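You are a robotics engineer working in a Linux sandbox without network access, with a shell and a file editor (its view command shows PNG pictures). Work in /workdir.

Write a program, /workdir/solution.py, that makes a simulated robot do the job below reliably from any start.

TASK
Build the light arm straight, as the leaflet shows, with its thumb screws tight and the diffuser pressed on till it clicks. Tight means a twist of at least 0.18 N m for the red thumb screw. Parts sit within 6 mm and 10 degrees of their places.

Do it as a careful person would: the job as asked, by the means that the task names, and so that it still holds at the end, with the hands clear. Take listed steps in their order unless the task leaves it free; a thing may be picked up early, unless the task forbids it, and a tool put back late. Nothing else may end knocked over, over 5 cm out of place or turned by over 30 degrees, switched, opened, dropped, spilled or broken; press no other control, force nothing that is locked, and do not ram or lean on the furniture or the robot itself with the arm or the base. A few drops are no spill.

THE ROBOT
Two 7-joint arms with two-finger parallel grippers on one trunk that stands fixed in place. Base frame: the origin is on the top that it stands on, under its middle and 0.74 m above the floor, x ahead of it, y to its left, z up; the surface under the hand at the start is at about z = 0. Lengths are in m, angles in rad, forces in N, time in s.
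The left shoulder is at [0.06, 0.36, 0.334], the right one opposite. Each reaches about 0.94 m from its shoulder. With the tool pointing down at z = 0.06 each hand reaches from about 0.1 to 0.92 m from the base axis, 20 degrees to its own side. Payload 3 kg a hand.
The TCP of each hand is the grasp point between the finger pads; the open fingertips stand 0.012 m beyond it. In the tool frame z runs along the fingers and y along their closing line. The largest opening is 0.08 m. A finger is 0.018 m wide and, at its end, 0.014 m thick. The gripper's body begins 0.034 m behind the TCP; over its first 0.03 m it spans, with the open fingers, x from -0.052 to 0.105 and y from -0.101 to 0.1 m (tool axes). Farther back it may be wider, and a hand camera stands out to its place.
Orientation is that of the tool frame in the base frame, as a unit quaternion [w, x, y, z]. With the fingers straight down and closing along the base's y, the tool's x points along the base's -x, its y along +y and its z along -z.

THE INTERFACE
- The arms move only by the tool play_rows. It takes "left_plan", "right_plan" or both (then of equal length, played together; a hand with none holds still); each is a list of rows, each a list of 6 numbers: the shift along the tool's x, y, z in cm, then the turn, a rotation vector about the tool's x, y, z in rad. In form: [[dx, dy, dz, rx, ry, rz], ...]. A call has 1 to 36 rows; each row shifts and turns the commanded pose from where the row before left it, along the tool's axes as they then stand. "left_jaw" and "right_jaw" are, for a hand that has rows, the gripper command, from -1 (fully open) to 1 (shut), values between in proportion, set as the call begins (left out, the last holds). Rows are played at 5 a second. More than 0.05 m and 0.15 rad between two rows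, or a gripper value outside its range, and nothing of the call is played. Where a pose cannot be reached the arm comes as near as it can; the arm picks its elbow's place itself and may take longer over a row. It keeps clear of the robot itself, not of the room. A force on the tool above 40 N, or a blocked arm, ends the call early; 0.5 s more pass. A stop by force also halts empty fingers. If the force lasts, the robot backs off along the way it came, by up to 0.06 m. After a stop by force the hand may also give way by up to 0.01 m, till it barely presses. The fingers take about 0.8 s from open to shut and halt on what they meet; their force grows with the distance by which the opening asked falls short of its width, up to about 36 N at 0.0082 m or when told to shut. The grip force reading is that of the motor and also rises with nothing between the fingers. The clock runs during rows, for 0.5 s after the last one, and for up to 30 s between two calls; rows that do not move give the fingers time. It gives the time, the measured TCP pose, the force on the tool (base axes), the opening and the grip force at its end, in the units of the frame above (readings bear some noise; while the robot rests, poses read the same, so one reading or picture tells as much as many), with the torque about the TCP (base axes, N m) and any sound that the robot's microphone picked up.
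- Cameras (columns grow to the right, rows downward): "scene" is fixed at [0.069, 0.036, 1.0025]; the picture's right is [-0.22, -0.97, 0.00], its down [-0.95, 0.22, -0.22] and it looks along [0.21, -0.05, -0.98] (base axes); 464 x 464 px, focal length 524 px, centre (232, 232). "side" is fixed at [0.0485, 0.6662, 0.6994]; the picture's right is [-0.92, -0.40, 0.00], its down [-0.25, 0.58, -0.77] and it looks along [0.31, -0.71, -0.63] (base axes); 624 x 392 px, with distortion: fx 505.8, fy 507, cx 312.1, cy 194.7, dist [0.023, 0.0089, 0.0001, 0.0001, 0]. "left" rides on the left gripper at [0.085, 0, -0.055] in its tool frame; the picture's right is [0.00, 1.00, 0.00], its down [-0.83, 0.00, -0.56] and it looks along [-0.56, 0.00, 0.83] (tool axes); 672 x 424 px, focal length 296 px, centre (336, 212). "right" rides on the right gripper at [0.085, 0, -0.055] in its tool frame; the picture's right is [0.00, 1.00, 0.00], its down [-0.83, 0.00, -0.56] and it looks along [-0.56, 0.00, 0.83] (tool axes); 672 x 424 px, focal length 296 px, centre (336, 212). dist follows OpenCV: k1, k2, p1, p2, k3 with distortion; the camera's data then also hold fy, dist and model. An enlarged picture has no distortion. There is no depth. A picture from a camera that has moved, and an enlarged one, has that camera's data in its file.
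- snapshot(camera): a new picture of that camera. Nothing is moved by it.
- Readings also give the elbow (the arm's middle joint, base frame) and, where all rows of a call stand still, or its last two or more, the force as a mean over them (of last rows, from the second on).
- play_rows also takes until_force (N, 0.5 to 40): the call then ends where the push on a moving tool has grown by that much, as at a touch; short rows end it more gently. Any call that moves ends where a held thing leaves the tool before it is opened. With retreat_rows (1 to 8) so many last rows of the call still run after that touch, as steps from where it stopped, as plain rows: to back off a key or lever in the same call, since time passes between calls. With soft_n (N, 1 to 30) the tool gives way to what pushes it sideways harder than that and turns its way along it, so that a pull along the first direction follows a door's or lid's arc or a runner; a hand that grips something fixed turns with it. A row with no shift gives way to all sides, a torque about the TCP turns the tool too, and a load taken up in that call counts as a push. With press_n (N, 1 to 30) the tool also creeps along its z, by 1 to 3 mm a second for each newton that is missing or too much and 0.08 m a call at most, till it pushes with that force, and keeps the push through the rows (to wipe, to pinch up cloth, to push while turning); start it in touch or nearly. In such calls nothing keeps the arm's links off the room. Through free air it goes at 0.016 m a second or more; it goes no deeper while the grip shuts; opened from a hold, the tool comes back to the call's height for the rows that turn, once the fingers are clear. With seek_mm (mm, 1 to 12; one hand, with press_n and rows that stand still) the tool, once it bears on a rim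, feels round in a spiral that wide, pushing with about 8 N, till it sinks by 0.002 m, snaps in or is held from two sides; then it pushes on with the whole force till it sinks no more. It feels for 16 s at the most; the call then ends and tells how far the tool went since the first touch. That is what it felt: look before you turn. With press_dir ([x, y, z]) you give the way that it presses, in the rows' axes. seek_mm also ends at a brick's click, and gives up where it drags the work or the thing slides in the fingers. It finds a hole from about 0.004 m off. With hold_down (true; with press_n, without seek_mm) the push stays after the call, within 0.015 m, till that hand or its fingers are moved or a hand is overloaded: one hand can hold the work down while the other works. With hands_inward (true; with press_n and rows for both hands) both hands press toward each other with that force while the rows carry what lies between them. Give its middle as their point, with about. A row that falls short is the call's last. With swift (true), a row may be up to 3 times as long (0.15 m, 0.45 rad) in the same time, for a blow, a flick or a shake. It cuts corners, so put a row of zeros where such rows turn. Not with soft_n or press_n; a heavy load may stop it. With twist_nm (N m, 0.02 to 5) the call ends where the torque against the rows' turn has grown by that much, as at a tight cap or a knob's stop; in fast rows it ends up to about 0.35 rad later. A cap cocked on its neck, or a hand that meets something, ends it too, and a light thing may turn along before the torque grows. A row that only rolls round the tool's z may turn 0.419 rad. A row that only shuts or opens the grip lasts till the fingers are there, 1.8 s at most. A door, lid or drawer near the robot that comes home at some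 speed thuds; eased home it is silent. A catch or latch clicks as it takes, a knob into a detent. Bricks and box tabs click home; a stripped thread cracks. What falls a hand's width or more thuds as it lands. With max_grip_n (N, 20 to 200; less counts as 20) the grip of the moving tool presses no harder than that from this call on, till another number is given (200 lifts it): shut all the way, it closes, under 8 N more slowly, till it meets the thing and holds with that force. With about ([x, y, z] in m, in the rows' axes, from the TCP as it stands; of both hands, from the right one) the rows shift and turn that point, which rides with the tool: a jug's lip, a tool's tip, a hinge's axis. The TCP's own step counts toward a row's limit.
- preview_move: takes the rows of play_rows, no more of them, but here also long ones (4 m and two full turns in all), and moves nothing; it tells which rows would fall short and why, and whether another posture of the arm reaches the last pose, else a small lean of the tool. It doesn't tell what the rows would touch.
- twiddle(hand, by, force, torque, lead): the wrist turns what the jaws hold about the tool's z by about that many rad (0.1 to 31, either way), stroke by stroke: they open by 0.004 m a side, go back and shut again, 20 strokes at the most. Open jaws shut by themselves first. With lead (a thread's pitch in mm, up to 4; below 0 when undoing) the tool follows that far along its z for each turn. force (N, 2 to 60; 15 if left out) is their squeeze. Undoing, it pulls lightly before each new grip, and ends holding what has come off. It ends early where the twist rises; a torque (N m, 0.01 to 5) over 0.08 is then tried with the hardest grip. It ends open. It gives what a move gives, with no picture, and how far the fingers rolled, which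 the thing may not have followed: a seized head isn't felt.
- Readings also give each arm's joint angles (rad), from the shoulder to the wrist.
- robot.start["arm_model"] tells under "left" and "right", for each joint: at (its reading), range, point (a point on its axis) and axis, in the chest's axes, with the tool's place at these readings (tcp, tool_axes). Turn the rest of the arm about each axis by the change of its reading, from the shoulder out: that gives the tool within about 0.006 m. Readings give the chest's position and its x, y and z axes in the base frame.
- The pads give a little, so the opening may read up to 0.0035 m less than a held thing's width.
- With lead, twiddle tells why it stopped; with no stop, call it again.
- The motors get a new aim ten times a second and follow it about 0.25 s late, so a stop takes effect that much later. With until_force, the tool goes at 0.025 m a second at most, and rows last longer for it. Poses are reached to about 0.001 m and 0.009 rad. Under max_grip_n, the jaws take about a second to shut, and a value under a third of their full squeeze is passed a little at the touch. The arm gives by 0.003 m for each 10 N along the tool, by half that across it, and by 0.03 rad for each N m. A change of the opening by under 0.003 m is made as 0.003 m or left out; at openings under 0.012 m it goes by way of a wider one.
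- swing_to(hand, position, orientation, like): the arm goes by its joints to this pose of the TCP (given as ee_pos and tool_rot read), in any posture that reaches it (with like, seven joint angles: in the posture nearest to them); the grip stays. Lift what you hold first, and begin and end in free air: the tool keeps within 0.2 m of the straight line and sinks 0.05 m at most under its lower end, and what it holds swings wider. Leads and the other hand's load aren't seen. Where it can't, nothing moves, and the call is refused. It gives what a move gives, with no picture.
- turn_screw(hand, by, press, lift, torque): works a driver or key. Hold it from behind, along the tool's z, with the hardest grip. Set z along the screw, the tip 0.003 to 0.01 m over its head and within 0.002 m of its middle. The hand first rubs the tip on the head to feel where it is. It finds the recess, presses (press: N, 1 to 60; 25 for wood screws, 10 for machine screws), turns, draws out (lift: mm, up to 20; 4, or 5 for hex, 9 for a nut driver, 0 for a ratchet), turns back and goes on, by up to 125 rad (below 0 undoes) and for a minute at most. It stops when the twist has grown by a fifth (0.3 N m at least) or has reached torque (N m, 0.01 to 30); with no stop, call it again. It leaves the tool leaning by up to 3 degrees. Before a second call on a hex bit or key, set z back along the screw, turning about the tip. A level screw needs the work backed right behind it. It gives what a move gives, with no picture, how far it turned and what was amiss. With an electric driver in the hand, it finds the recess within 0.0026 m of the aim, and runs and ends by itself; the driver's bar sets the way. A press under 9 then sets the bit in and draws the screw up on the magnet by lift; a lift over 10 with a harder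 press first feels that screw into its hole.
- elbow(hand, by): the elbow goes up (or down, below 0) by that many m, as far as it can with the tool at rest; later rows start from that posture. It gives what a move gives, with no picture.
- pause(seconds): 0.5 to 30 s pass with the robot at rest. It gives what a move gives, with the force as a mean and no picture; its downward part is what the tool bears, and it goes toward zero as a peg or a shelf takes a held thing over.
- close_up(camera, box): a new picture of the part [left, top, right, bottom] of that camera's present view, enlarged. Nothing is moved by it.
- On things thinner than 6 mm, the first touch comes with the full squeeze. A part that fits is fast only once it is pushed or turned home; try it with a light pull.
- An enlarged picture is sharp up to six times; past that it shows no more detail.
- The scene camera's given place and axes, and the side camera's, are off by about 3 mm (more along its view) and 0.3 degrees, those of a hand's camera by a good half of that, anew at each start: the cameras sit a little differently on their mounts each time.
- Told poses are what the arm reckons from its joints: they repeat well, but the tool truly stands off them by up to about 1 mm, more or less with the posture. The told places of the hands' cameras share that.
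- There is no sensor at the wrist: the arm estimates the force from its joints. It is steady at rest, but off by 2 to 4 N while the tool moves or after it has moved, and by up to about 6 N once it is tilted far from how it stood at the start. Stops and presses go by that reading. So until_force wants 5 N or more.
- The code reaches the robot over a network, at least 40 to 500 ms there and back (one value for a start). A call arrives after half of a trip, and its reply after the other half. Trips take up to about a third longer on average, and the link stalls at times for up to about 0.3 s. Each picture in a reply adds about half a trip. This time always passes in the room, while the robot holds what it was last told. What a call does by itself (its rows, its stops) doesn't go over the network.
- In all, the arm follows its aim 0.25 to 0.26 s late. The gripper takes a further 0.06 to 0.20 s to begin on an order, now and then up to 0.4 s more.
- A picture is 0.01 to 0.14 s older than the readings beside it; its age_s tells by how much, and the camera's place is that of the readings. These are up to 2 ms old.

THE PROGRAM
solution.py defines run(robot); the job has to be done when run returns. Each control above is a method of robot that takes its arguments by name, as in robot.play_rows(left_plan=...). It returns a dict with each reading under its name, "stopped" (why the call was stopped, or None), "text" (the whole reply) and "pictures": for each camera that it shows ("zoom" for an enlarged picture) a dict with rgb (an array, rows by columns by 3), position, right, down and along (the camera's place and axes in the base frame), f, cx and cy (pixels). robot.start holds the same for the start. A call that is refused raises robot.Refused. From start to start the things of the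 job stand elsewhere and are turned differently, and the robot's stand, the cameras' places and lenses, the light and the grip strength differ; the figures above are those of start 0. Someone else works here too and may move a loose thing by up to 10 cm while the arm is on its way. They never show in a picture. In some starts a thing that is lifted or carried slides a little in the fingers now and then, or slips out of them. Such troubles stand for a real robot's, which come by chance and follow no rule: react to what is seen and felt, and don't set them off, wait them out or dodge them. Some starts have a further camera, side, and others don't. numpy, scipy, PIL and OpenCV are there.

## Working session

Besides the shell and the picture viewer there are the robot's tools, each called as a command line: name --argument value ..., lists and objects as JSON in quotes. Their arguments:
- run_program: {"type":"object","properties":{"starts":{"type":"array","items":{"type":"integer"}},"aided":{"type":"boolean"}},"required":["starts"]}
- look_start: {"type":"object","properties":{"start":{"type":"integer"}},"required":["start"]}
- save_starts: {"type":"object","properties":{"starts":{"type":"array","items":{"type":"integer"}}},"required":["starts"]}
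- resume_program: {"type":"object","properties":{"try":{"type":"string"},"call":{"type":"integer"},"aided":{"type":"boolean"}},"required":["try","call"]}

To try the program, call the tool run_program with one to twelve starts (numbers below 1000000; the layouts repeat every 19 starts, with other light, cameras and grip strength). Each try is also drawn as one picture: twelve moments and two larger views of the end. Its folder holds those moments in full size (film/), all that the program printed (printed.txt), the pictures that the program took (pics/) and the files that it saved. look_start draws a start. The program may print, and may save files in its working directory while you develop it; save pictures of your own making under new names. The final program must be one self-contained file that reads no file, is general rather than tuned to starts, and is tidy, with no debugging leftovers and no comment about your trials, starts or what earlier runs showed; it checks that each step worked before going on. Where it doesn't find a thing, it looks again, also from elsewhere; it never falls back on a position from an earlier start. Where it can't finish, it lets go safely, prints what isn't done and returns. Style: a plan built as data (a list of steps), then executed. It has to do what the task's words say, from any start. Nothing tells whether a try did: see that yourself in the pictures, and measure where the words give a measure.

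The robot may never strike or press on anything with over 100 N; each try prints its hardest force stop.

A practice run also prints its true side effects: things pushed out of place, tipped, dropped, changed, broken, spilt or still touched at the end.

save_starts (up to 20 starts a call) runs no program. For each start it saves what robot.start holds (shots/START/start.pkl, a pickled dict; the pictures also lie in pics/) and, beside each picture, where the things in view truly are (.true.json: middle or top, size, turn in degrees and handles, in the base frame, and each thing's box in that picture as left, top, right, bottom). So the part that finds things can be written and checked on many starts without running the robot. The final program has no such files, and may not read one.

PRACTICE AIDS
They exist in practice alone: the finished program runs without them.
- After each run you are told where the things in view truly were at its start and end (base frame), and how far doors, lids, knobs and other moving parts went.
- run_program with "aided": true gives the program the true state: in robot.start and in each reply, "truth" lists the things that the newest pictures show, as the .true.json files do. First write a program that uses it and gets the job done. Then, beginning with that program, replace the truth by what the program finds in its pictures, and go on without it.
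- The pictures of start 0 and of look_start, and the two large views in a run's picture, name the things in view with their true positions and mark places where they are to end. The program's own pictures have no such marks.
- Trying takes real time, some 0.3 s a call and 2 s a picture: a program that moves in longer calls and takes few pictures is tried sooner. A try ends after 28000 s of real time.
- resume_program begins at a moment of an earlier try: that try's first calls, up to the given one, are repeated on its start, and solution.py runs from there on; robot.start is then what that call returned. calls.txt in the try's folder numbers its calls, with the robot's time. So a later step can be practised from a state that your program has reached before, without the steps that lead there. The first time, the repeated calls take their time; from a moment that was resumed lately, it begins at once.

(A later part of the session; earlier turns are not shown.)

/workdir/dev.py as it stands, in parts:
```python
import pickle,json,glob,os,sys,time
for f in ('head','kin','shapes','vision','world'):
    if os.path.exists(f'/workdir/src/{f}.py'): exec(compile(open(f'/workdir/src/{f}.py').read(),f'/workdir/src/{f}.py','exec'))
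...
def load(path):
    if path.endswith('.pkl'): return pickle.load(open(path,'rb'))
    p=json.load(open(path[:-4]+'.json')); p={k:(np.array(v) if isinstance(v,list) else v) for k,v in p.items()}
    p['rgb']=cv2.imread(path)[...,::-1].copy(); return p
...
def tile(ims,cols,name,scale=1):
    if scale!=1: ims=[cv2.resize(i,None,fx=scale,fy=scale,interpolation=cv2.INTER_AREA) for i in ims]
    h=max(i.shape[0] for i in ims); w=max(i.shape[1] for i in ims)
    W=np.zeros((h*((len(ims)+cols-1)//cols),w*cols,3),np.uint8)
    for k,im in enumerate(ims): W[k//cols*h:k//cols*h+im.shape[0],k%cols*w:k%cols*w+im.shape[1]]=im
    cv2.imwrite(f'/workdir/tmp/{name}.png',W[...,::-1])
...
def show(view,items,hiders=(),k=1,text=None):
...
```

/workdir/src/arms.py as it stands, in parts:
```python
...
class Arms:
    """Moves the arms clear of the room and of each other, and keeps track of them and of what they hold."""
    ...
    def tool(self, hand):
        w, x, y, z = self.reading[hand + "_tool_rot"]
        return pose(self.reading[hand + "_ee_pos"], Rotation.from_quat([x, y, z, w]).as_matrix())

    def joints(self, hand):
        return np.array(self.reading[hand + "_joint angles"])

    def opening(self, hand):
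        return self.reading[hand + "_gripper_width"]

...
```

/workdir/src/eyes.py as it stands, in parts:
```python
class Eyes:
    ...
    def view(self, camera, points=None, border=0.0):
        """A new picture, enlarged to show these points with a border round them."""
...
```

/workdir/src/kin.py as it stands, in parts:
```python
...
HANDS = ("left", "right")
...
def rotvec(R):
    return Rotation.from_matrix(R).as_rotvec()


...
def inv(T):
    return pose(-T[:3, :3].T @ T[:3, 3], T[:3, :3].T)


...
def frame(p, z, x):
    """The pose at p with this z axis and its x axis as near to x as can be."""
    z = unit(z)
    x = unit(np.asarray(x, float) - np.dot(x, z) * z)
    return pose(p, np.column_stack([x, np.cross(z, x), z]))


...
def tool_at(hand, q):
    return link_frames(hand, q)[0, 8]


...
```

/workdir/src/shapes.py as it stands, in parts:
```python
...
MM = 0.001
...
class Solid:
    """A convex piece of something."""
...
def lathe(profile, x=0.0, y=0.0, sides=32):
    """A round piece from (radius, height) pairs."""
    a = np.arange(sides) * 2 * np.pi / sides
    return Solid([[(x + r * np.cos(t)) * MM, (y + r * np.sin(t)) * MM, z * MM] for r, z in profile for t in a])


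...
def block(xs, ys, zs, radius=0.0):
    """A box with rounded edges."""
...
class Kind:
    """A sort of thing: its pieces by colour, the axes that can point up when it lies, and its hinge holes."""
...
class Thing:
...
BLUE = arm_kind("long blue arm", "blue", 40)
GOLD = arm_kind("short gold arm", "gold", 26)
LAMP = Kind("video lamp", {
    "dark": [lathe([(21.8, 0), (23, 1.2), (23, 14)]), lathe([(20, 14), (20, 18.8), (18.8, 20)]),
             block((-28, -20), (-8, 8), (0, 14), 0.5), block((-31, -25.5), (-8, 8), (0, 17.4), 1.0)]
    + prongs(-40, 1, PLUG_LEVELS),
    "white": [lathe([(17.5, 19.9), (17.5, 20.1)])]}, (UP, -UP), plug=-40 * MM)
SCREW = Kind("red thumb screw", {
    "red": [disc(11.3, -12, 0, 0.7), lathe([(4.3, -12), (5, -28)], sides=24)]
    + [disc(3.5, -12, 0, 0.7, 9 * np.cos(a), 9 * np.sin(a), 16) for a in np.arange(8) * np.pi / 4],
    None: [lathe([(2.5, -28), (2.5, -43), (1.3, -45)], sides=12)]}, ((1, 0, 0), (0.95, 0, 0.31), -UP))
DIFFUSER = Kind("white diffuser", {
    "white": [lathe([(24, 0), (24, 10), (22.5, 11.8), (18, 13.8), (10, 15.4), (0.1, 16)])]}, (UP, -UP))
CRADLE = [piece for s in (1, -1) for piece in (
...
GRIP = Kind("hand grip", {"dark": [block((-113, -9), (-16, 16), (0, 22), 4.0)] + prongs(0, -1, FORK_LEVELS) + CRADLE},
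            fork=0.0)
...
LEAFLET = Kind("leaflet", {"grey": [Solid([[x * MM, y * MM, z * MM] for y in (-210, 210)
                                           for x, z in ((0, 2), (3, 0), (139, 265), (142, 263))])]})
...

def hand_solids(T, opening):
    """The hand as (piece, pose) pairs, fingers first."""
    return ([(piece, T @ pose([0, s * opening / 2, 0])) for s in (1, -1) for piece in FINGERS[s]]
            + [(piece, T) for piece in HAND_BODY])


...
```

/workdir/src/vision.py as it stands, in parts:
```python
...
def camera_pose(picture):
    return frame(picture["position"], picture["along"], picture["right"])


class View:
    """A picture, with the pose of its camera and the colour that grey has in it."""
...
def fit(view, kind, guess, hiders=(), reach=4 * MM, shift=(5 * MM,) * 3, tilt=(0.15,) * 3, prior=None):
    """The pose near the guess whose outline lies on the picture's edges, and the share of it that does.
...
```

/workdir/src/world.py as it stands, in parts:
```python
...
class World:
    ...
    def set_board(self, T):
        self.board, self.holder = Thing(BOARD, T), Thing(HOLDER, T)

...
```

```bash
cd /workdir; ls -la --time-style=full-iso runs/011_start*/film.png runs/011_start0/log.txt; cut -c1-200 runs/011_start0/log.txt | head -150 | grep -v "^{"; grep -h "REFUSED\|^no\|>>" runs/011_start{1,6,11}/log.txt | cut -c1-260 | sort | uniq -c
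```

```text
-rw-r--r-- 1 agent agent 1079303 1970-01-01 00:00:00.000000000 +0000 runs/011_start0/film.png
-rw-r--r-- 1 agent agent    7007 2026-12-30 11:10:34.865081951 +0000 runs/011_start0/log.txt
-rw-r--r-- 1 agent agent 1112084 1970-01-01 00:00:00.000000000 +0000 runs/011_start1/film.png
-rw-r--r-- 1 agent agent 1131222 1970-01-01 00:00:00.000000000 +0000 runs/011_start11/film.png
-rw-r--r-- 1 agent agent 1018083 1970-01-01 00:00:00.000000000 +0000 runs/011_start6/film.png
     0.9 play_rows left {'left_plan': 1} -> [452.2 314.3 352.7] F[0.0, 0.1, 0.0] w 0.0799 gf 0  (0.9s)
     2.1 play_rows right {'right_plan': 2} -> [ 654.7 -164.3  330.1] F[1.2, -2.0, 0.6] w 0.0799 gf 0  (1.2s)
     3.3 swing_to left {} -> [419.8 390.1 330. ] F[-0.1, 1.3, 1.2] w 0.0799 gf 0 q[-0.01 -0.58 -0.07  2.64 -0.04  1.09 -0.05] (0.9s)
     5.7 swing_to right {} -> [ 419.6 -380.4  329.4] F[1.2, -1.4, -0.4] w 0.0799 gf 0 q[-0.04 -0.58 -0.02  2.64 -0.02  1.09 -0.04] (2.3s)
  view 1 scene f 545
  view 2 scene f 934
  view 3 scene f 938
     9.9 play_rows left {'left_plan': 1, 'left_jaw': -1.0, 'max_grip_n': 20} -> [419.8 390.1 330. ] F[0.0, 1.5, 1.1] w 0.0799 gf 0  (1.0s)
  view 4 left f 491
    13.3 play_rows left {'left_plan': 1, 'left_jaw': 0.25, 'max_grip_n': 20} -> [419.7 390.1 329.8] F[0.0, 1.5, 1.1] w 0.0301 gf 0  (2.4s)
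  view 5 left f 849
    16.0 play_rows left {'left_plan': 1, 'left_jaw': 1.0, 'max_grip_n': 20} -> [419.7 390.1 329.7] F[0.1, 1.5, 1.0] w 0.0000 gf 20  (1.8s)
  view 6 left f 1186
    18.0 play_rows left {'left_plan': 1, 'left_jaw': -1.0} -> [419.7 390.1 329.7] F[0.0, 1.5, 1.0] w 0.0799 gf 0  (1.3s)
    19.0 play_rows right {'right_plan': 1, 'right_jaw': -1.0, 'max_grip_n': 20} -> [ 419.7 -380.5  329.5] F[1.5, -0.7, -0.5] w 0.0799 gf 0  (0.8s)
  view 7 right f 487
    22.4 play_rows right {'right_plan': 1, 'right_jaw': 0.25, 'max_grip_n': 20} -> [ 419.7 -380.4  329.5] F[1.6, -0.6, -0.5] w 0.0302 gf 0  (2.2s)
  view 8 right f 844
    24.9 play_rows right {'right_plan': 1, 'right_jaw': 1.0, 'max_grip_n': 20} -> [ 419.7 -380.5  329.5] F[1.5, -0.7, -0.5] w 0.0000 gf 3  (1.5s)
  view 9 right f 1158
    26.9 play_rows right {'right_plan': 1, 'right_jaw': -1.0} -> [ 419.7 -380.5  329.5] F[1.6, -0.6, -0.5] w 0.0796 gf 0  (1.4s)
    29.1 swing_to left {} -> [366.6 133.5 118.3] F[0.2, 0.9, 1.5] w 0.0799 gf 0 q[ 0.69 -0.02 -0.05  2.79 -0.    0.38  0.64] (1.7s)
  view 10 left f 732
    33.4 swing_to left {} -> [366.5 133.5 118.2] F[1.2, 1.2, 1.2] w 0.0799 gf 0 q[-0.79 -0.2   1.54  2.77  0.5   0.43  1.85] (3.2s)
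  view 11 left f 537
    40.7 swing_to left {} -> [366.4 132.7 117.8] F[0.4, 0.7, 1.5] w 0.0799 gf 0 q[ 0.44 -0.02  0.2   2.79  0.01  0.38 -2.51] (5.5s)
  view 12 left f 731
    44.2 swing_to left {} -> [366.5 133.  117.6] F[0.7, 0.5, 0.0] w 0.0799 gf 0 q[ 0.41 -0.02  0.23  2.79  0.02  0.38 -0.95] (2.4s)
  view 13 left f 453
    46.8 swing_to left {} -> [419.4 390.1 329.7] F[0.7, 1.3, 1.1] w 0.0799 gf 0 q[-0.07 -0.58 -0.01  2.64 -0.    1.08 -0.08] (1.9s)
    50.2 swing_to right {} -> [366.4 133.3 118.2] F[0.0, -2.4, -0.1] w 0.0796 gf 0 q[ 0.79  0.43  0.22  2.1  -0.16  0.63  1.12] (2.6s)
  view 14 right f 730
    54.5 swing_to right {} -> [366.1 133.5 117.9] F[2.0, -1.9, -1.0] w 0.0796 gf 0 q[ 0.74  0.43  0.27  2.1  -0.19  0.63 -0.43] (2.9s)
  view 15 right f 534
    58.1 swing_to right {} -> [366.2 133.  118. ] F[1.9, -1.0, 1.2] w 0.0796 gf 0 q[ 0.74  0.43  0.27  2.1  -0.19  0.63 -2.  ] (2.6s)
  view 16 right f 724
    61.4 swing_to right {} -> [366.4 133.  118.1] F[1.7, -1.8, -0.5] w 0.0796 gf 0 q[ 0.43  0.5   0.58  2.09 -0.43  0.67 -3.41] (2.5s)
  view 17 right f 452
    67.3 swing_to right {} -> [ 419.9 -380.3  330.2] F[-0.2, -1.0, -0.2] w 0.0796 gf 0 q[-0.04 -0.59 -0.01  2.64 -0.01  1.08 -0.04] (4.6s)
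    70.5 swing_to left {} -> [498.  217.1 182.1] F[0.2, 0.6, 0.6] w 0.0799 gf 0 q[-0.25 -0.04  0.66  2.62  1.63  0.22 -1.49] (2.7s)
    72.8 swing_to left {} -> [273.6 220.2 114.8] F[1.7, 0.6, 1.8] w 0.0799 gf 0 q[-0.55  0.24  1.3   2.68  2.58 -0.46 -2.41] (1.9s)
  view 18 left f 658
    76.3 swing_to left {} -> [273.9 220.1 114.8] F[0.2, 0.2, 0.9] w 0.0799 gf 0 q[-0.52  0.23  1.25  2.67  2.62 -0.46 -0.89] (2.7s)
  view 19 left f 658
    79.8 swing_to left {} -> [273.9 220.6 114.9] F[0.3, 0.7, 1.7] w 0.0799 gf 0 q[-0.51  0.23  1.24  2.66  2.64 -0.45  0.65] (2.8s)
  view 20 left f 658
    83.2 swing_to left {} -> [581.9 277.5 322.1] F[0.1, 1.2, 0.4] w 0.0799 gf 0 q[-0.36 -0.24  0.58  2.51  1.22  0.29  0.21] (2.5s)
    85.8 swing_to left {} -> [419.6 390.5 330.2] F[1.6, 0.7, 1.5] w 0.0799 gf 0 q[-0.12 -0.58  0.04  2.64  0.02  1.09 -0.11] (2.0s)
    88.0 swing_to right {} -> [282.7  -8.6 115. ] F[0.8, -1.4, 1.0] w 0.0796 gf 0 q[ 0.58  0.07  0.42  2.68 -0.08  0.4  -0.13] (2.2s)
  view 21 right f 873
    91.6 swing_to right {} -> [282.9  -8.5 114.8] F[1.1, -0.6, 0.3] w 0.0796 gf 0 q[ 0.62  0.07  0.37  2.67 -0.07  0.4  -1.7 ] (2.6s)
  view 22 right f 873
    95.2 swing_to right {} -> [282.8  -8.9 115. ] F[0.6, -0.9, 0.3] w 0.0796 gf 0 q[ 0.66  0.07  0.34  2.68 -0.06  0.4  -3.28] (2.6s)
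  view 23 right f 878
   101.0 swing_to right {} -> [ 420.1 -380.6  330.1] F[0.5, -1.1, 0.5] w 0.0796 gf 0 q[-0.04 -0.58 -0.02  2.64 -0.01  1.09 -0.05] (4.5s)
no left 0
no left 90
no left 180
   104.1 swing_to left {} -> [419.7  86.7 115.2] F[0.4, 1.3, 0.3] w 0.0799 gf 0 q[ 0.54  0.14  0.1   2.56 -0.03  0.44  1.51] (3.0s)
  view 24 left f 1193
   111.9 swing_to left {} -> [420.1  87.1 115.3] F[-0.1, 0.6, 1.4] w 0.0799 gf 0 q[ 0.38  0.15  0.26  2.56 -0.08  0.44 -3.16] (6.5s)
  view 25 left f 1193
   115.4 swing_to left {} -> [420.1  86.8 115.1] F[-0.1, 0.3, 0.6] w 0.0799 gf 0 q[ 0.45  0.15  0.19  2.56 -0.06  0.44 -1.61] (2.6s)
  view 26 left f 1186
   118.9 swing_to left {} -> [420.  390.1 329.4] F[0.5, 1.0, 0.2] w 0.0799 gf 0 q[-0.08 -0.58 -0.01  2.64 -0.    1.09 -0.08] (2.8s)
   121.0 swing_to right {} -> [ 399.4 -306.1  224.7] F[0.2, -0.9, -0.4] w 0.0796 gf 0 q[ 0.6  -0.44 -0.36  2.78 -0.53  0.93 -0.66] (2.0s)
   124.0 swing_to right {} -> [ 282.6 -154.3  115.9] F[0.5, -0.2, -1.2] w 0.0796 gf 0 q[ 1.83 -0.38 -1.2   2.89 -0.86  0.7  -1.82] (2.6s)
   REFUSED swing_to {'hand': 'right', 'position': array([ 0.263, -0.123,  0.115]), 'orientation': [0.0, 0.9799247046208296, 0.19936793441719716, 0.0], 'like': array([ 1.973, -0.533, -1.396,  2.914, -1
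no right 0
no right 90
   129.2 swing_to right {} -> [ 262.9 -123.1  115.2] F[0.6, -1.4, -1.5] w 0.0796 gf 0 q[ 1.95 -0.48 -1.36  2.92 -1.    0.57  1.14] (4.3s)
  view 27 right f 1186
no right 0
no right 90
no right 180
      1          >> stopped in row 4 (right hand): the force on the tool changed by as much as was asked; the commanded pose now lies on the row's line, as far along as the tool got
      1    REFUSED swing_to {'hand': 'left', 'position': array([0.194, 0.07 , 0.115]), 'orientation': [0.0, 0.766044443118978, -0.6427876096865394, 0.0], 'like': array([-0.787,  0.901,  1.601,  2.858, -1.325,  0.94 , -2.537])} it found no way there; nothing moved
      1    REFUSED swing_to {'hand': 'left', 'position': array([0.194, 0.07 , 0.115]), 'orientation': [0.0, 0.766044443118978, -0.6427876096865394, 0.0], 'like': array([-0.82 ,  0.636,  1.667,  2.879, -1.151,  0.704, -2.627])} it found no way there; nothing moved
      1    REFUSED swing_to {'hand': 'left', 'position': array([0.194, 0.07 , 0.115]), 'orientation': [0.0, 0.9961946980917454, 0.08715574274765822, 0.0], 'like': array([-0.779,  1.239,  1.559,  2.845, -1.482,  1.25 , -0.917])} it found no way there; nothing moved
      1    REFUSED swing_to {'hand': 'left', 'position': array([0.194, 0.07 , 0.115]), 'orientation': [0.0, 0.9961946980917454, 0.08715574274765822, 0.0], 'like': array([-0.79 ,  0.857,  1.608,  2.86 , -1.301,  0.901, -0.977])} it found no way there; nothing moved
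      1    REFUSED swing_to {'hand': 'left', 'position': array([0.194, 0.07 , 0.115]), 'orientation': [0.0, 0.9961946980917454, 0.08715574274765822, 0.0], 'like': array([-0.825,  0.614,  1.675,  2.881, -1.133,  0.685, -1.067])} it found no way there; nothing moved
      1 no left 0
      1 no left 180
      3 no right 0
      3 no right 180
      3 no right 90
```

```bash
cd /workdir; sed -i "s/for f in ('head','kin','shapes','vision','world')/for f in ('head','kin','shapes','vision','world','arms','eyes')/" dev.py; cat >> dev.py <<'EOF'
KINDS={k.name:k for k in (BLUE,GOLD,LAMP,SCREW,DIFFUSER,GRIP)}
class Rec:
    def __init__(s,run,n):
        d=pickle.load(open(f'/workdir/runs/{run}/v{n:03d}.pkl','rb')); s.d=d
        pic=dict(d['picture']); pic['rgb']=cv2.imdecode(pic['rgb'],1); s.pic=pic
        s.view=View(pic,d['camera'],d['grey']); s.name=d['name']
        w=s.world=World()
        if d['board'] is not None: w.set_board(d['board'])
        if d['leaflet'] is not None: w.leaflet=Thing(LEAFLET,d['leaflet'])
        w.built=[Thing(KINDS[k],T) for k,T in d['built']]; w.loose=[Thing(KINDS[k],T) for k,T in d['loose']]
        class R: start=d['reading']
        s.arms=Arms(R,w); s.tool=s.arms.tool(s.name) if s.name!='scene' else None
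EOF
cat > t1.py <<'EOF'
exec(open('dev.py').read())
ims=[]
for run,ns in (('011_start0',(4,5,6)),('011_start1',(7,8,9))):
    for n in ns:
        r=Rec(run,n); im=r.pic['rgb'].copy(); ims.append(im)
        print(n,np.round((camera_pose(r.pic)-r.view.camera)[:3,3]*1000,2),np.round(rotvec(camera_pose(r.pic)[:3,:3]@r.view.camera[:3,:3].T)*1000,2))
fs=sorted(glob.glob('runs/011_start1/v*.pkl'))
for n in range(len(fs)-2,len(fs)+1): ims.append(Rec('011_start1',n).pic['rgb'])
tile(ims,3,'a',0.9)
for n in range(10,28):
    r=Rec('011_start0',n); print(n,np.round((camera_pose(r.pic)-r.view.camera)[:3,3]*1000,2),np.round(rotvec(camera_pose(r.pic)[:3,:3]@r.view.camera[:3,:3].T)*1000,2))
EOF
python3 t1.py; tail -22 runs/011_start1/log.txt | cut -c1-200
```

```text
4 [ 0.  -0.2 -0. ] [-0. -0.  0.]
5 [ 0.1 -0.3  0. ] [0.   0.08 0.17]
6 [ 0.1 -0.3 -0. ] [-0.07  0.22  0.29]
7 [-0.42 -0.01 -0.24] [ 2.  -4.  -0.2]
8 [-0.42 -0.11 -0.24] [ 2.  -4.  -0.2]
9 [-0.42 -0.11 -0.24] [ 2.  -4.  -0.2]
10 [-0.21  0.12 -0.57] [-0.67  0.74 -1.34]
11 [-0.81 -1.1  -0.6 ] [-1.16  0.35 -0.5 ]
12 [-0.11 -1.3  -0.13] [-3.23 -2.14  0.93]
13 [ 0.59 -0.78 -0.08] [-0.03 -1.14 -0.48]
14 [0.11 0.28 0.34] [-6.93  3.45 -0.13]
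15 [-0.62  0.91  0.17] [-4.07 -7.91  0.41]
16 [-1.61  0.45  0.24] [ 4.87 -4.65 -0.54]
17 [-0.87 -0.31  0.27] [ 3.36  4.14 -1.98]
18 [ 0.73 -0.51 -0.05] [0.28 0.77 2.08]
19 [-0.28 -0.43  0.09] [-2.73  0.89 -0.8 ]
20 [-0.18 -1.53  0.02] [-3.55  0.3  -1.47]
21 [-0.32  0.74  0.23] [-5.97 -3.51 -0.03]
22 [-1.33  0.5   0.31] [ 3.43 -5.98 -1.39]
23 [-0.87 -0.4   0.18] [ 4.88  2.46 -1.25]
24 [-0.34 -0.19  0.05] [-1.74  0.63  0.72]
25 [-0.05 -1.11 -0.26] [-1.56 -0.31  2.98]
26 [ 0.64 -1.1  -0.04] [-1.26 -3.21 -0.83]
27 [0.15 0.14 0.47] [-7.93  1.03  1.31]
   114.8 swing_to right {} -> [ 344.7 -135.6  115. ] F[-0.6, -0.5, -0.7] w 0.0794 gf 0 q[ 0.54 -0.06  0.14  2.84  0.02  0.36 -2.7 ] (3.1s)
  view 28 right f 1153
   122.7 swing_to right {} -> [ 344.8 -136.1  115.2] F[-1.5, -0.2, 1.0] w 0.0794 gf 0 q[-0.1  -0.08  0.81  2.84  0.15  0.36  1.92] (6.1s)
  view 29 right f 1153
   126.0 swing_to right {} -> [ 345.  -135.7  115. ] F[-0.6, 0.6, -0.7] w 0.0794 gf 0 q[ 0.43 -0.06  0.24  2.85  0.04  0.35  0.63] (2.4s)
   127.8 play_rows right {'right_plan': 1, 'right_jaw': -0.625} -> [ 344.9 -135.8  114.9] F[-0.6, 0.7, -0.5] w 0.0653 gf 0  (1.1s)
   132.4 play_rows right {'right_plan': 4, 'until_force': 8} -> [ 345.  -136.6   21.7] F[-0.9, -0.5, 1.9] w 0.0653 gf 0  (4.2s)
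   134.2 play_rows right {'right_plan': 1, 'right_jaw': 1.0, 'max_grip_n': 20} -> [ 344.9 -136.6   21.8] F[-0.8, -0.6, 2.0] w 0.0461 gf 18  (2.6s)
   135.9 play_rows right {'right_plan': 4} -> [ 344.6 -135.6  122.6] F[-1.2, -0.2, -1.4] w 0.0461 gf 18  (3.1s)
  view 30 right f 561
   139.4 swing_to right {} -> [330.  -59.6 270. ] F[0.6, -0.7, -0.1] w 0.0461 gf 17 q[ 0.68 -0.36  0.16  2.62  0.07  0.88 -0.79] (5.7s)
   143.1 swing_to left {} -> [330.   67.1 301. ] F[1.2, -1.3, 1.4] w 0.0795 gf 0 q[ 0.71 -0.57 -0.06  2.88  1.42  0.7  -2.03] (6.6s)
  view 31 left f 1660
   146.6 swing_to right {} -> [330.  -60.4 269.9] F[-2.4, 0.3, 0.1] w 0.0461 gf 17 q[ 0.82 -0.48 -0.1   2.86  1.4   0.58 -2.03] (6.1s)
  view 32 left f 1462
   150.9 swing_to left {} -> [419.8 390.3 329.9] F[-0.6, -1.7, 0.4] w 0.0795 gf 0 q[-0.08 -0.58 -0.01  2.64 -0.    1.08 -0.08] (5.6s)
   155.9 swing_to right {} -> [ 345.3 -136.5  114.6] F[-1.6, -1.1, 0.9] w 0.0462 gf 18 q[ 0.46 -0.06  0.22  2.85  0.05  0.35  0.62] (8.3s)
   160.8 play_rows right {'right_plan': 4, 'until_force': 6} -> [ 344.6 -136.    21.6] F[-2.3, -0.6, 1.7] w 0.0462 gf 18  (6.9s)
         >> stopped in row 4 (right hand): the force on the tool changed by as much as was asked; the commanded pose now lies on the row's line, as far along as the tool got
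         stopped: stopped in row 4 (right hand): the force on the tool changed by as much as was asked; the commanded pose now lies on the row's line, as far along as the tool got
   162.2 play_rows right {'right_plan': 1, 'right_jaw': -0.625} -> [ 344.6 -135.9   21.6] F[-2.2, -0.1, 0.4] w 0.0653 gf 0  (1.2s)
   163.9 play_rows right {'right_plan': 4} -> [ 345.1 -134.8  121.4] F[-1.4, -0.2, 0.9] w 0.0653 gf 0  (1.1s)
```

View /workdir/tmp/a.png

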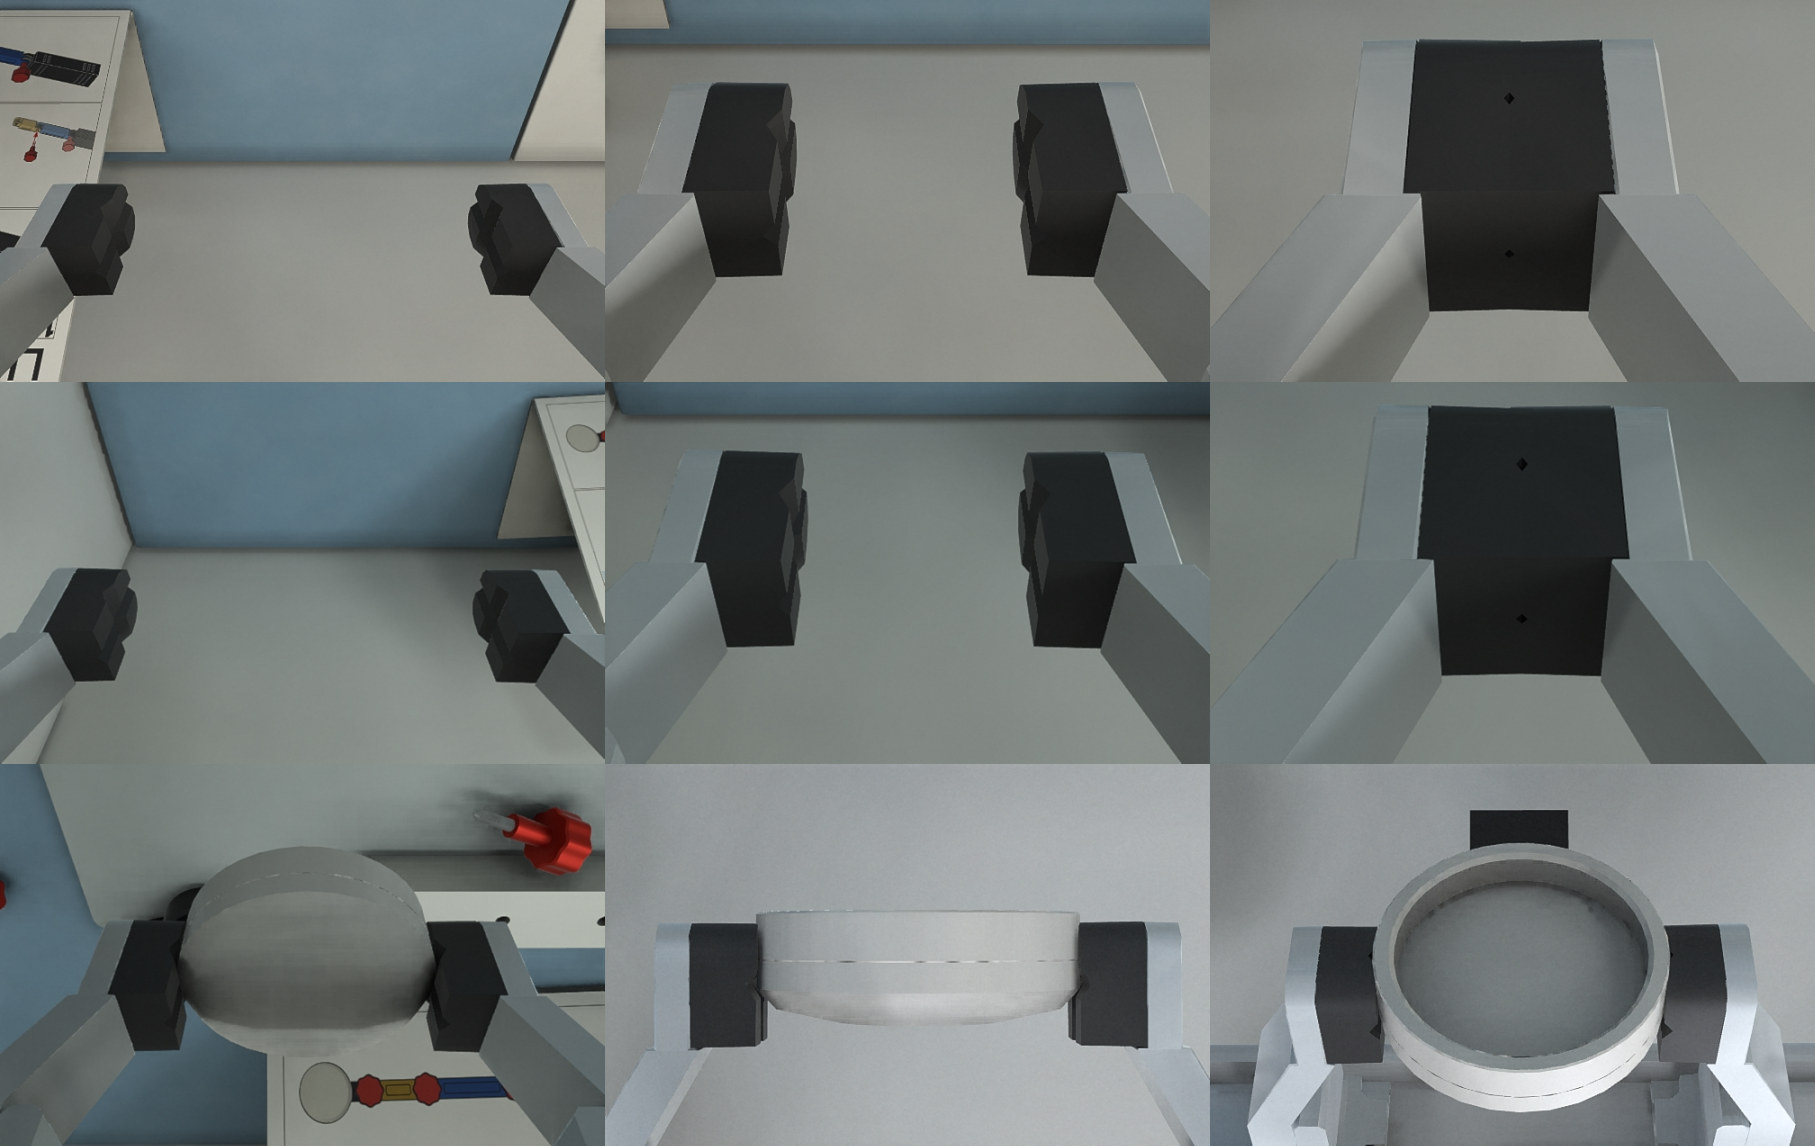

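```bash
cd /workdir; cat > t1.py <<'EOF'
exec(open('dev.py').read())
N=frame([0.085,0,-0.055],[-0.5625,0,0.8268],[0,1,0])
for run in ('011_start0','011_start1'):
  for n in range(4,26):
    r=Rec(run,n); M=inv(r.tool)@camera_pose(r.pic); F=tool_at(r.name,r.arms.joints(r.name)); M2=inv(F)@camera_pose(r.pic)
    print(run,n,r.name,np.round(M[:3,3]*1000,2),np.round(rotvec(M[:3,:3]@N[:3,:3].T)*1000,1),'  FK:',np.round(M2[:3,3]*1000,2),np.round(rotvec(M2[:3,:3]@N[:3,:3].T)*1000,1))
for s in range(8):
    S=load(f'shots/{s}/start.pkl')
    class R: start=S
    a=Arms(R,World())
    for h in HANDS:
        M=inv(a.tool(h))@camera_pose(S['pictures'][h]); print(s,h,np.round(M[:3,3]*1000,2),np.round(rotvec(M[:3,:3]@N[:3,:3].T)*1000,1))
print(r.d['reading']['right_tool_rot'],r.d['reading']['right_joint angles'])
EOF
python3 t1.py
```

```text
011_start0 4 left [ 85.    -0.77 -55.1 ] [ 1.4 -0.6  0. ]   FK: [ 84.85  -0.29 -54.87] [ 0.6 -0.5 -1.6]
011_start0 5 left [ 84.9   -0.87 -55.1 ] [ 1.4 -0.5 -0.1]   FK: [ 84.85  -0.39 -54.67] [ 0.6 -0.4 -1.8]
011_start0 6 left [ 84.9   -0.87 -55.1 ] [ 1.5 -0.4 -0.3]   FK: [ 85.01  -0.39 -54.56] [ 0.8  0.7 -1.9]
011_start0 7 right [ 85.9    0.59 -53.6 ] [ 1.9 -1.2 -0. ]   FK: [ 86.01   0.19 -53.37] [ 1.7  0.5 -0.5]
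011_start0 8 right [ 85.9    0.49 -53.6 ] [ 1.9 -1.2 -0. ]   FK: [ 86.01   0.19 -53.37] [ 1.7  0.5 -0.5]
011_start0 9 right [ 85.9    0.59 -53.6 ] [ 1.9 -1.2 -0. ]   FK: [ 86.01   0.19 -53.37] [ 1.7  0.5 -0.5]
011_start0 10 left [ 85.21  -0.45 -54.53] [2.1 0.2 1.4]   FK: [ 85.26  -0.6  -54.61] [ 2.6 -0.2  1.7]
011_start0 11 left [ 86.1    0.24 -54.5 ] [1.1 0.6 0.5]   FK: [ 85.88  -0.24 -54.79] [ 1.3  1.8 -0.8]
011_start0 12 left [ 84.89   0.73 -54.97] [-1.8  1.5 -0.9]   FK: [ 84.93   1.25 -55.26] [-1.2  2.  -0.1]
011_start0 13 left [ 84.22   0.02 -55.02] [ 0.3 -0.6  0.5]   FK: [ 83.84   0.2  -55.24] [-1.5 -0.8  1.9]
011_start0 14 right [ 85.69   0.44 -53.87] [ 0.8  0.1 -0.1]   FK: [ 85.72   0.35 -54.05] [ 1.3 -1.9 -0.8]
011_start0 15 right [ 84.9    0.77 -53.7 ] [ 1.8  0.7 -0.6]   FK: [ 84.94   0.06 -53.87] [ 1.5 -0.   0.2]
011_start0 16 right [ 84.19  -0.29 -53.77] [-1.3  1.3  0.3]   FK: [ 85.16  -0.1  -54.39] [-0.7  2.7  0.8]
011_start0 17 right [ 85.5   -0.71 -53.8 ] [-2.  -0.   1.8]   FK: [ 85.76  -0.37 -54.14] [-1.7 -0.   1.3]
011_start0 18 left [ 84.11  -0.65 -55.05] [ 1.6  0.2 -2.1]   FK: [ 84.59  -0.19 -54.79] [ 1.5  0.2 -2. ]
011_start0 19 left [ 85.51  -0.54 -55.19] [2.  2.2 0.8]   FK: [ 85.98  -0.78 -54.97] [2.6 1.8 0.6]
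011_start0 20 left [ 85.61   0.85 -55.12] [-1.8  0.9  1.5]   FK: [ 85.     0.88 -54.85] [-0.1  0.5  2.1]
011_start0 21 right [ 85.24   0.73 -53.76] [-0.6  0.9 -0.2]   FK: [ 84.76   0.93 -53.76] [ 0.2 -0.7 -0.6]
011_start0 22 right [ 84.38   0.2  -53.84] [-0.7  0.9  1.2]   FK: [ 83.52  -0.13 -53.74] [-0.8  1.5 -1.4]
011_start0 23 right [ 85.11  -0.5  -53.7 ] [-2.   0.2  1. ]   FK: [ 85.13   0.28 -54.09] [-1.5  0.1  3.8]
011_start0 24 left [ 85.37  -0.45 -55.14] [ 2.1  1.1 -0.7]   FK: [ 85.48  -0.53 -55.17] [ 1.6  1.  -0.9]
011_start0 25 left [ 85.71   0.29 -54.84] [ 0.5  0.7 -3. ]   FK: [ 86.06   0.32 -55.24] [-0.1  2.6 -0.8]
011_start1 4 left [ 84.51  -0.55 -54.73] [ 0.7 -0.5  1.6]   FK: [ 84.46  -0.71 -54.6 ] [0.2 0.8 2.5]
011_start1 5 left [ 84.51  -0.55 -54.83] [ 0.8 -0.4  1.5]   FK: [ 83.95  -0.66 -55.26] [ 0.2 -1.1  2.3]
011_start1 6 left [ 84.51  -0.55 -54.73] [ 0.9 -0.6  1.4]   FK: [ 84.58  -0.76 -54.89] [0.4 0.7 2.2]
011_start1 7 right [ 86.11  -0.14 -53.53] [ 0.9 -0.2  0.8]   FK: [ 86.01  -0.13 -53.43] [-0.3  1.3  2.3]
011_start1 8 right [ 86.11  -0.24 -53.53] [ 0.9 -0.2  0.8]   FK: [ 86.01  -0.13 -53.43] [-0.3  1.3  2.3]
011_start1 9 right [ 86.11  -0.24 -53.53] [ 0.9 -0.2  0.8]   FK: [ 86.01  -0.13 -53.43] [-0.3  1.3  2.3]
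011_start1 10 left [ 84.12  -0.34 -55.07] [ 2.8 -0.5  1.1]   FK: [ 83.71  -0.51 -55.42] [ 3.3 -0.5  1.2]
011_start1 11 left [ 85.83  -0.46 -54.94] [ 1.  -0.8  3.7]   FK: [ 85.35  -0.46 -54.71] [ 0.8 -0.2  3.3]
011_start1 12 left [ 85.9    0.66 -54.9 ] [ 0.6 -0.6  0. ]   FK: [ 85.56   0.87 -54.65] [-0.3 -0.   1.7]
011_start1 13 left [ 84.6    0.82 -55.1 ] [ 1.  -0.4  2.7]   FK: [ 84.95   0.81 -54.78] [ 0.9 -0.6  2. ]
011_start1 14 right [ 85.59  -0.32 -53.84] [-0.2  1.6  3.1]   FK: [ 85.62  -0.18 -54.23] [-1.1 -0.1  2.1]
011_start1 15 right [ 85.35   1.   -53.56] [ 0.1 -0.1  3.5]   FK: [ 85.11   2.06 -52.96] [-2.1  1.3  1.7]
011_start1 16 right [ 84.11   0.24 -53.53] [-0.   0.3  1.7]   FK: [ 83.71   0.47 -53.08] [-1.3 -0.2  1.7]
011_start1 17 right [ 85.08  -0.68 -53.68] [-0.8 -0.6  4. ]   FK: [ 84.65   0.07 -53.56] [-0.2  0.1  4.4]
011_start1 18 left [ 86.07  -0.18 -55.16] [0.6 0.5 0.1]   FK: [ 85.64  -0.43 -54.35] [-0.2 -1.8  0.4]
011_start1 19 left [ 84.88   1.09 -54.96] [1.8 0.4 3.7]   FK: [ 84.86   0.75 -54.5 ] [1.2 0.2 5.4]
011_start1 20 left [ 84.03  -0.04 -54.77] [-0.3  2.1  3.7]   FK: [ 84.45   0.39 -54.52] [0.9 2.  1. ]
011_start1 21 right [ 84.65   0.37 -53.79] [-1.4 -0.5  2.3]   FK: [ 84.03  -0.09 -54.15] [0.2 0.  0.9]
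011_start1 22 right [ 84.33  -0.69 -53.44] [ 1.9 -0.4  1.8]   FK: [ 84.22  -1.3  -53.23] [ 0.4 -0.5 -1. ]
011_start1 23 right [ 85.96  -0.79 -53.96] [-0.6  1.8  1.6]   FK: [ 85.88  -0.61 -53.92] [-0.1  0.2  2.1]
011_start1 24 right [ 86.37  -0.9  -53.66] [-0.2 -2.7  0.6]   FK: [ 86.01  -0.58 -54.04] [-1.  -3.3  1.9]
011_start1 25 right [ 85.6    1.01 -53.51] [-1.6  0.   4.4]   FK: [ 85.51   1.08 -53.85] [ 0.3 -0.8  3.8]
0 left [ 85.    -0.87 -55.  ] [ 1.2 -0.4  0.5]
0 right [ 85.91   0.31 -53.83] [ 2.  -1.6  0. ]
1 left [ 84.6   -0.73 -54.9 ] [0.2 0.1 2.7]
1 right [ 86.    -0.03 -53.6 ] [0.7 0.5 2. ]
2 left [ 85.71  -0.6  -54.53] [ 0.2 -1.1  1.3]
2 right [ 85.1   0.6 -53.8] [ 0.4 -0.2  0.1]
3 left [ 85.3  -0.9 -55. ] [-1.1  0.1 -0.6]
3 right [ 85.9   0.4 -53.6] [-1.5  0.2 -0.9]
4 left [ 84.6   -0.63 -55.  ] [-1.1  0.4  2. ]
4 right [ 85.9   -0.43 -53.9 ] [-0.9  0.7  1.8]
5 left [ 86.    0.2 -55. ] [-1.2  1.4 -0.2]
5 right [ 84.6   0.6 -53.8] [-1.7  1.   0.9]
6 left [ 85.1   -0.53 -55.  ] [0.4 0.3 1.8]
6 right [ 85.5    0.03 -53.9 ] [ 0.2 -0.5  0.4]
7 left [ 84.2   0.6 -55. ] [-0.9  0.1 -0. ]
7 right [ 85.    -0.83 -54.  ] [-0.6 -0.3  1.5]
[-0.002, -0.561, 0.828, 0.0] [0.496, 0.154, 0.246, 2.552, -0.082, 0.447, -0.377]
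```

```bash
cd /workdir; python3 - <<'EOF'
s=open('/workdir/src/shapes.py').read()
s=s.replace("[lathe([(24, 0), (24, 10), (22.5, 11.8), (18, 13.8), (10, 15.4), (0.1, 16)])]","[lathe([(24, 0), (24, 11.6), (20, 13.6), (14, 15), (7, 15.8), (0.1, 16)])]")
s=s.replace('''def hand_solids(T, opening):''','''def pads(opening):
    """The hand's two dark pads, behind what hides them and their uneven inner faces."""
    covers, dark = [], []
    for s in (1, -1):
        y = opening / MM / 2
        covers += [block((-11, 11), (s * (y - 2), s * (y + 2)), (-8, 13)), block((-10, 10), (s * (y + 7.5), s * (y + 16)), (-14, -6))]
        dark.append(Solid([[x * MM, s * (y + side) * MM, z * MM] for side in (0, 9.7)
                           for x, z in ((8.8, -6.6), (8.8, 9.5), (6, 12), (-8.8, 9.5), (-8.8, -6.6))]))
    return Kind("pads", {None: covers, "dark": dark})


def hand_solids(T, opening):''')
open('/workdir/src/shapes.py','w').write(s)
EOF
cat > t1.py <<'EOF'
exec(open('dev.py').read())
N=frame([0.085,0,-0.055],[-0.5625,0,0.8268],[0,1,0])
ims=[]
for s in (0,1,6,11):
  for n in (4,5,7,8):
    r=Rec(f'011_start{s}',n); v=View(r.pic,N,r.d['grey']); K=pads(r.arms.opening(r.name))
    T,q=fit(v,K,np.eye(4),reach=3*MM,shift=(3*MM,)*3,tilt=(0.003,)*3)
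    print(s,r.name,n,'%.2f'%q,np.round(T[:3,3]*1000,2),np.round(rotvec(T[:3,:3])*1000,1)); ims.append(show(v,[(K,T)]))
tile(ims[:6],2,'a',1.3)
EOF
python3 t1.py
```

```text
0 left 4 0.80 [0.49 0.3  0.76] [-0.1 -0.4  0.1]
0 left 5 0.77 [-0.12  0.31  1.32] [-0.5  0.2  0.1]
0 right 7 0.71 [-0.89 -0.76 -0.52] [ 1.8 -0.4 -0.8]
0 right 8 0.78 [-1.41 -0.71 -1.2 ] [ 2.  -0.  -0.6]
1 left 4 0.68 [-2.09  1.1   0.74] [ 1.5 -0.4 -0.7]
1 left 5 0.76 [-2.5   1.08  0.03] [-0.3  0.2 -0. ]
1 right 7 0.71 [ 1.65  0.92 -0.03] [ 3.7 -0.3 -3. ]
1 right 8 0.78 [ 1.18  1.02 -0.19] [-0.9  0.   1.1]
6 left 4 0.74 [0.58 1.81 0.55] [-3.6 -0.6  3. ]
6 left 5 0.78 [0.38 1.7  0.14] [ 0.5  0.1 -0.9]
6 right 7 0.73 [-1.15 -1.14  1.19] [ 3.8 -0.3 -2.9]
6 right 8 0.77 [-1.39 -1.06  0.85] [-0.5  0.   0.9]
11 left 4 0.74 [ 0.01 -1.   -0.29] [-3.7 -0.3  2.9]
11 left 5 0.78 [-0.62 -1.15 -0.36] [ 1.  0. -1.]
11 right 7 0.71 [-4.5   1.78  3.48] [-0.3 -0.1  0.3]
11 right 8 0.76 [-4.68  1.7   2.65] [ 0.7  0.  -0.4]
```

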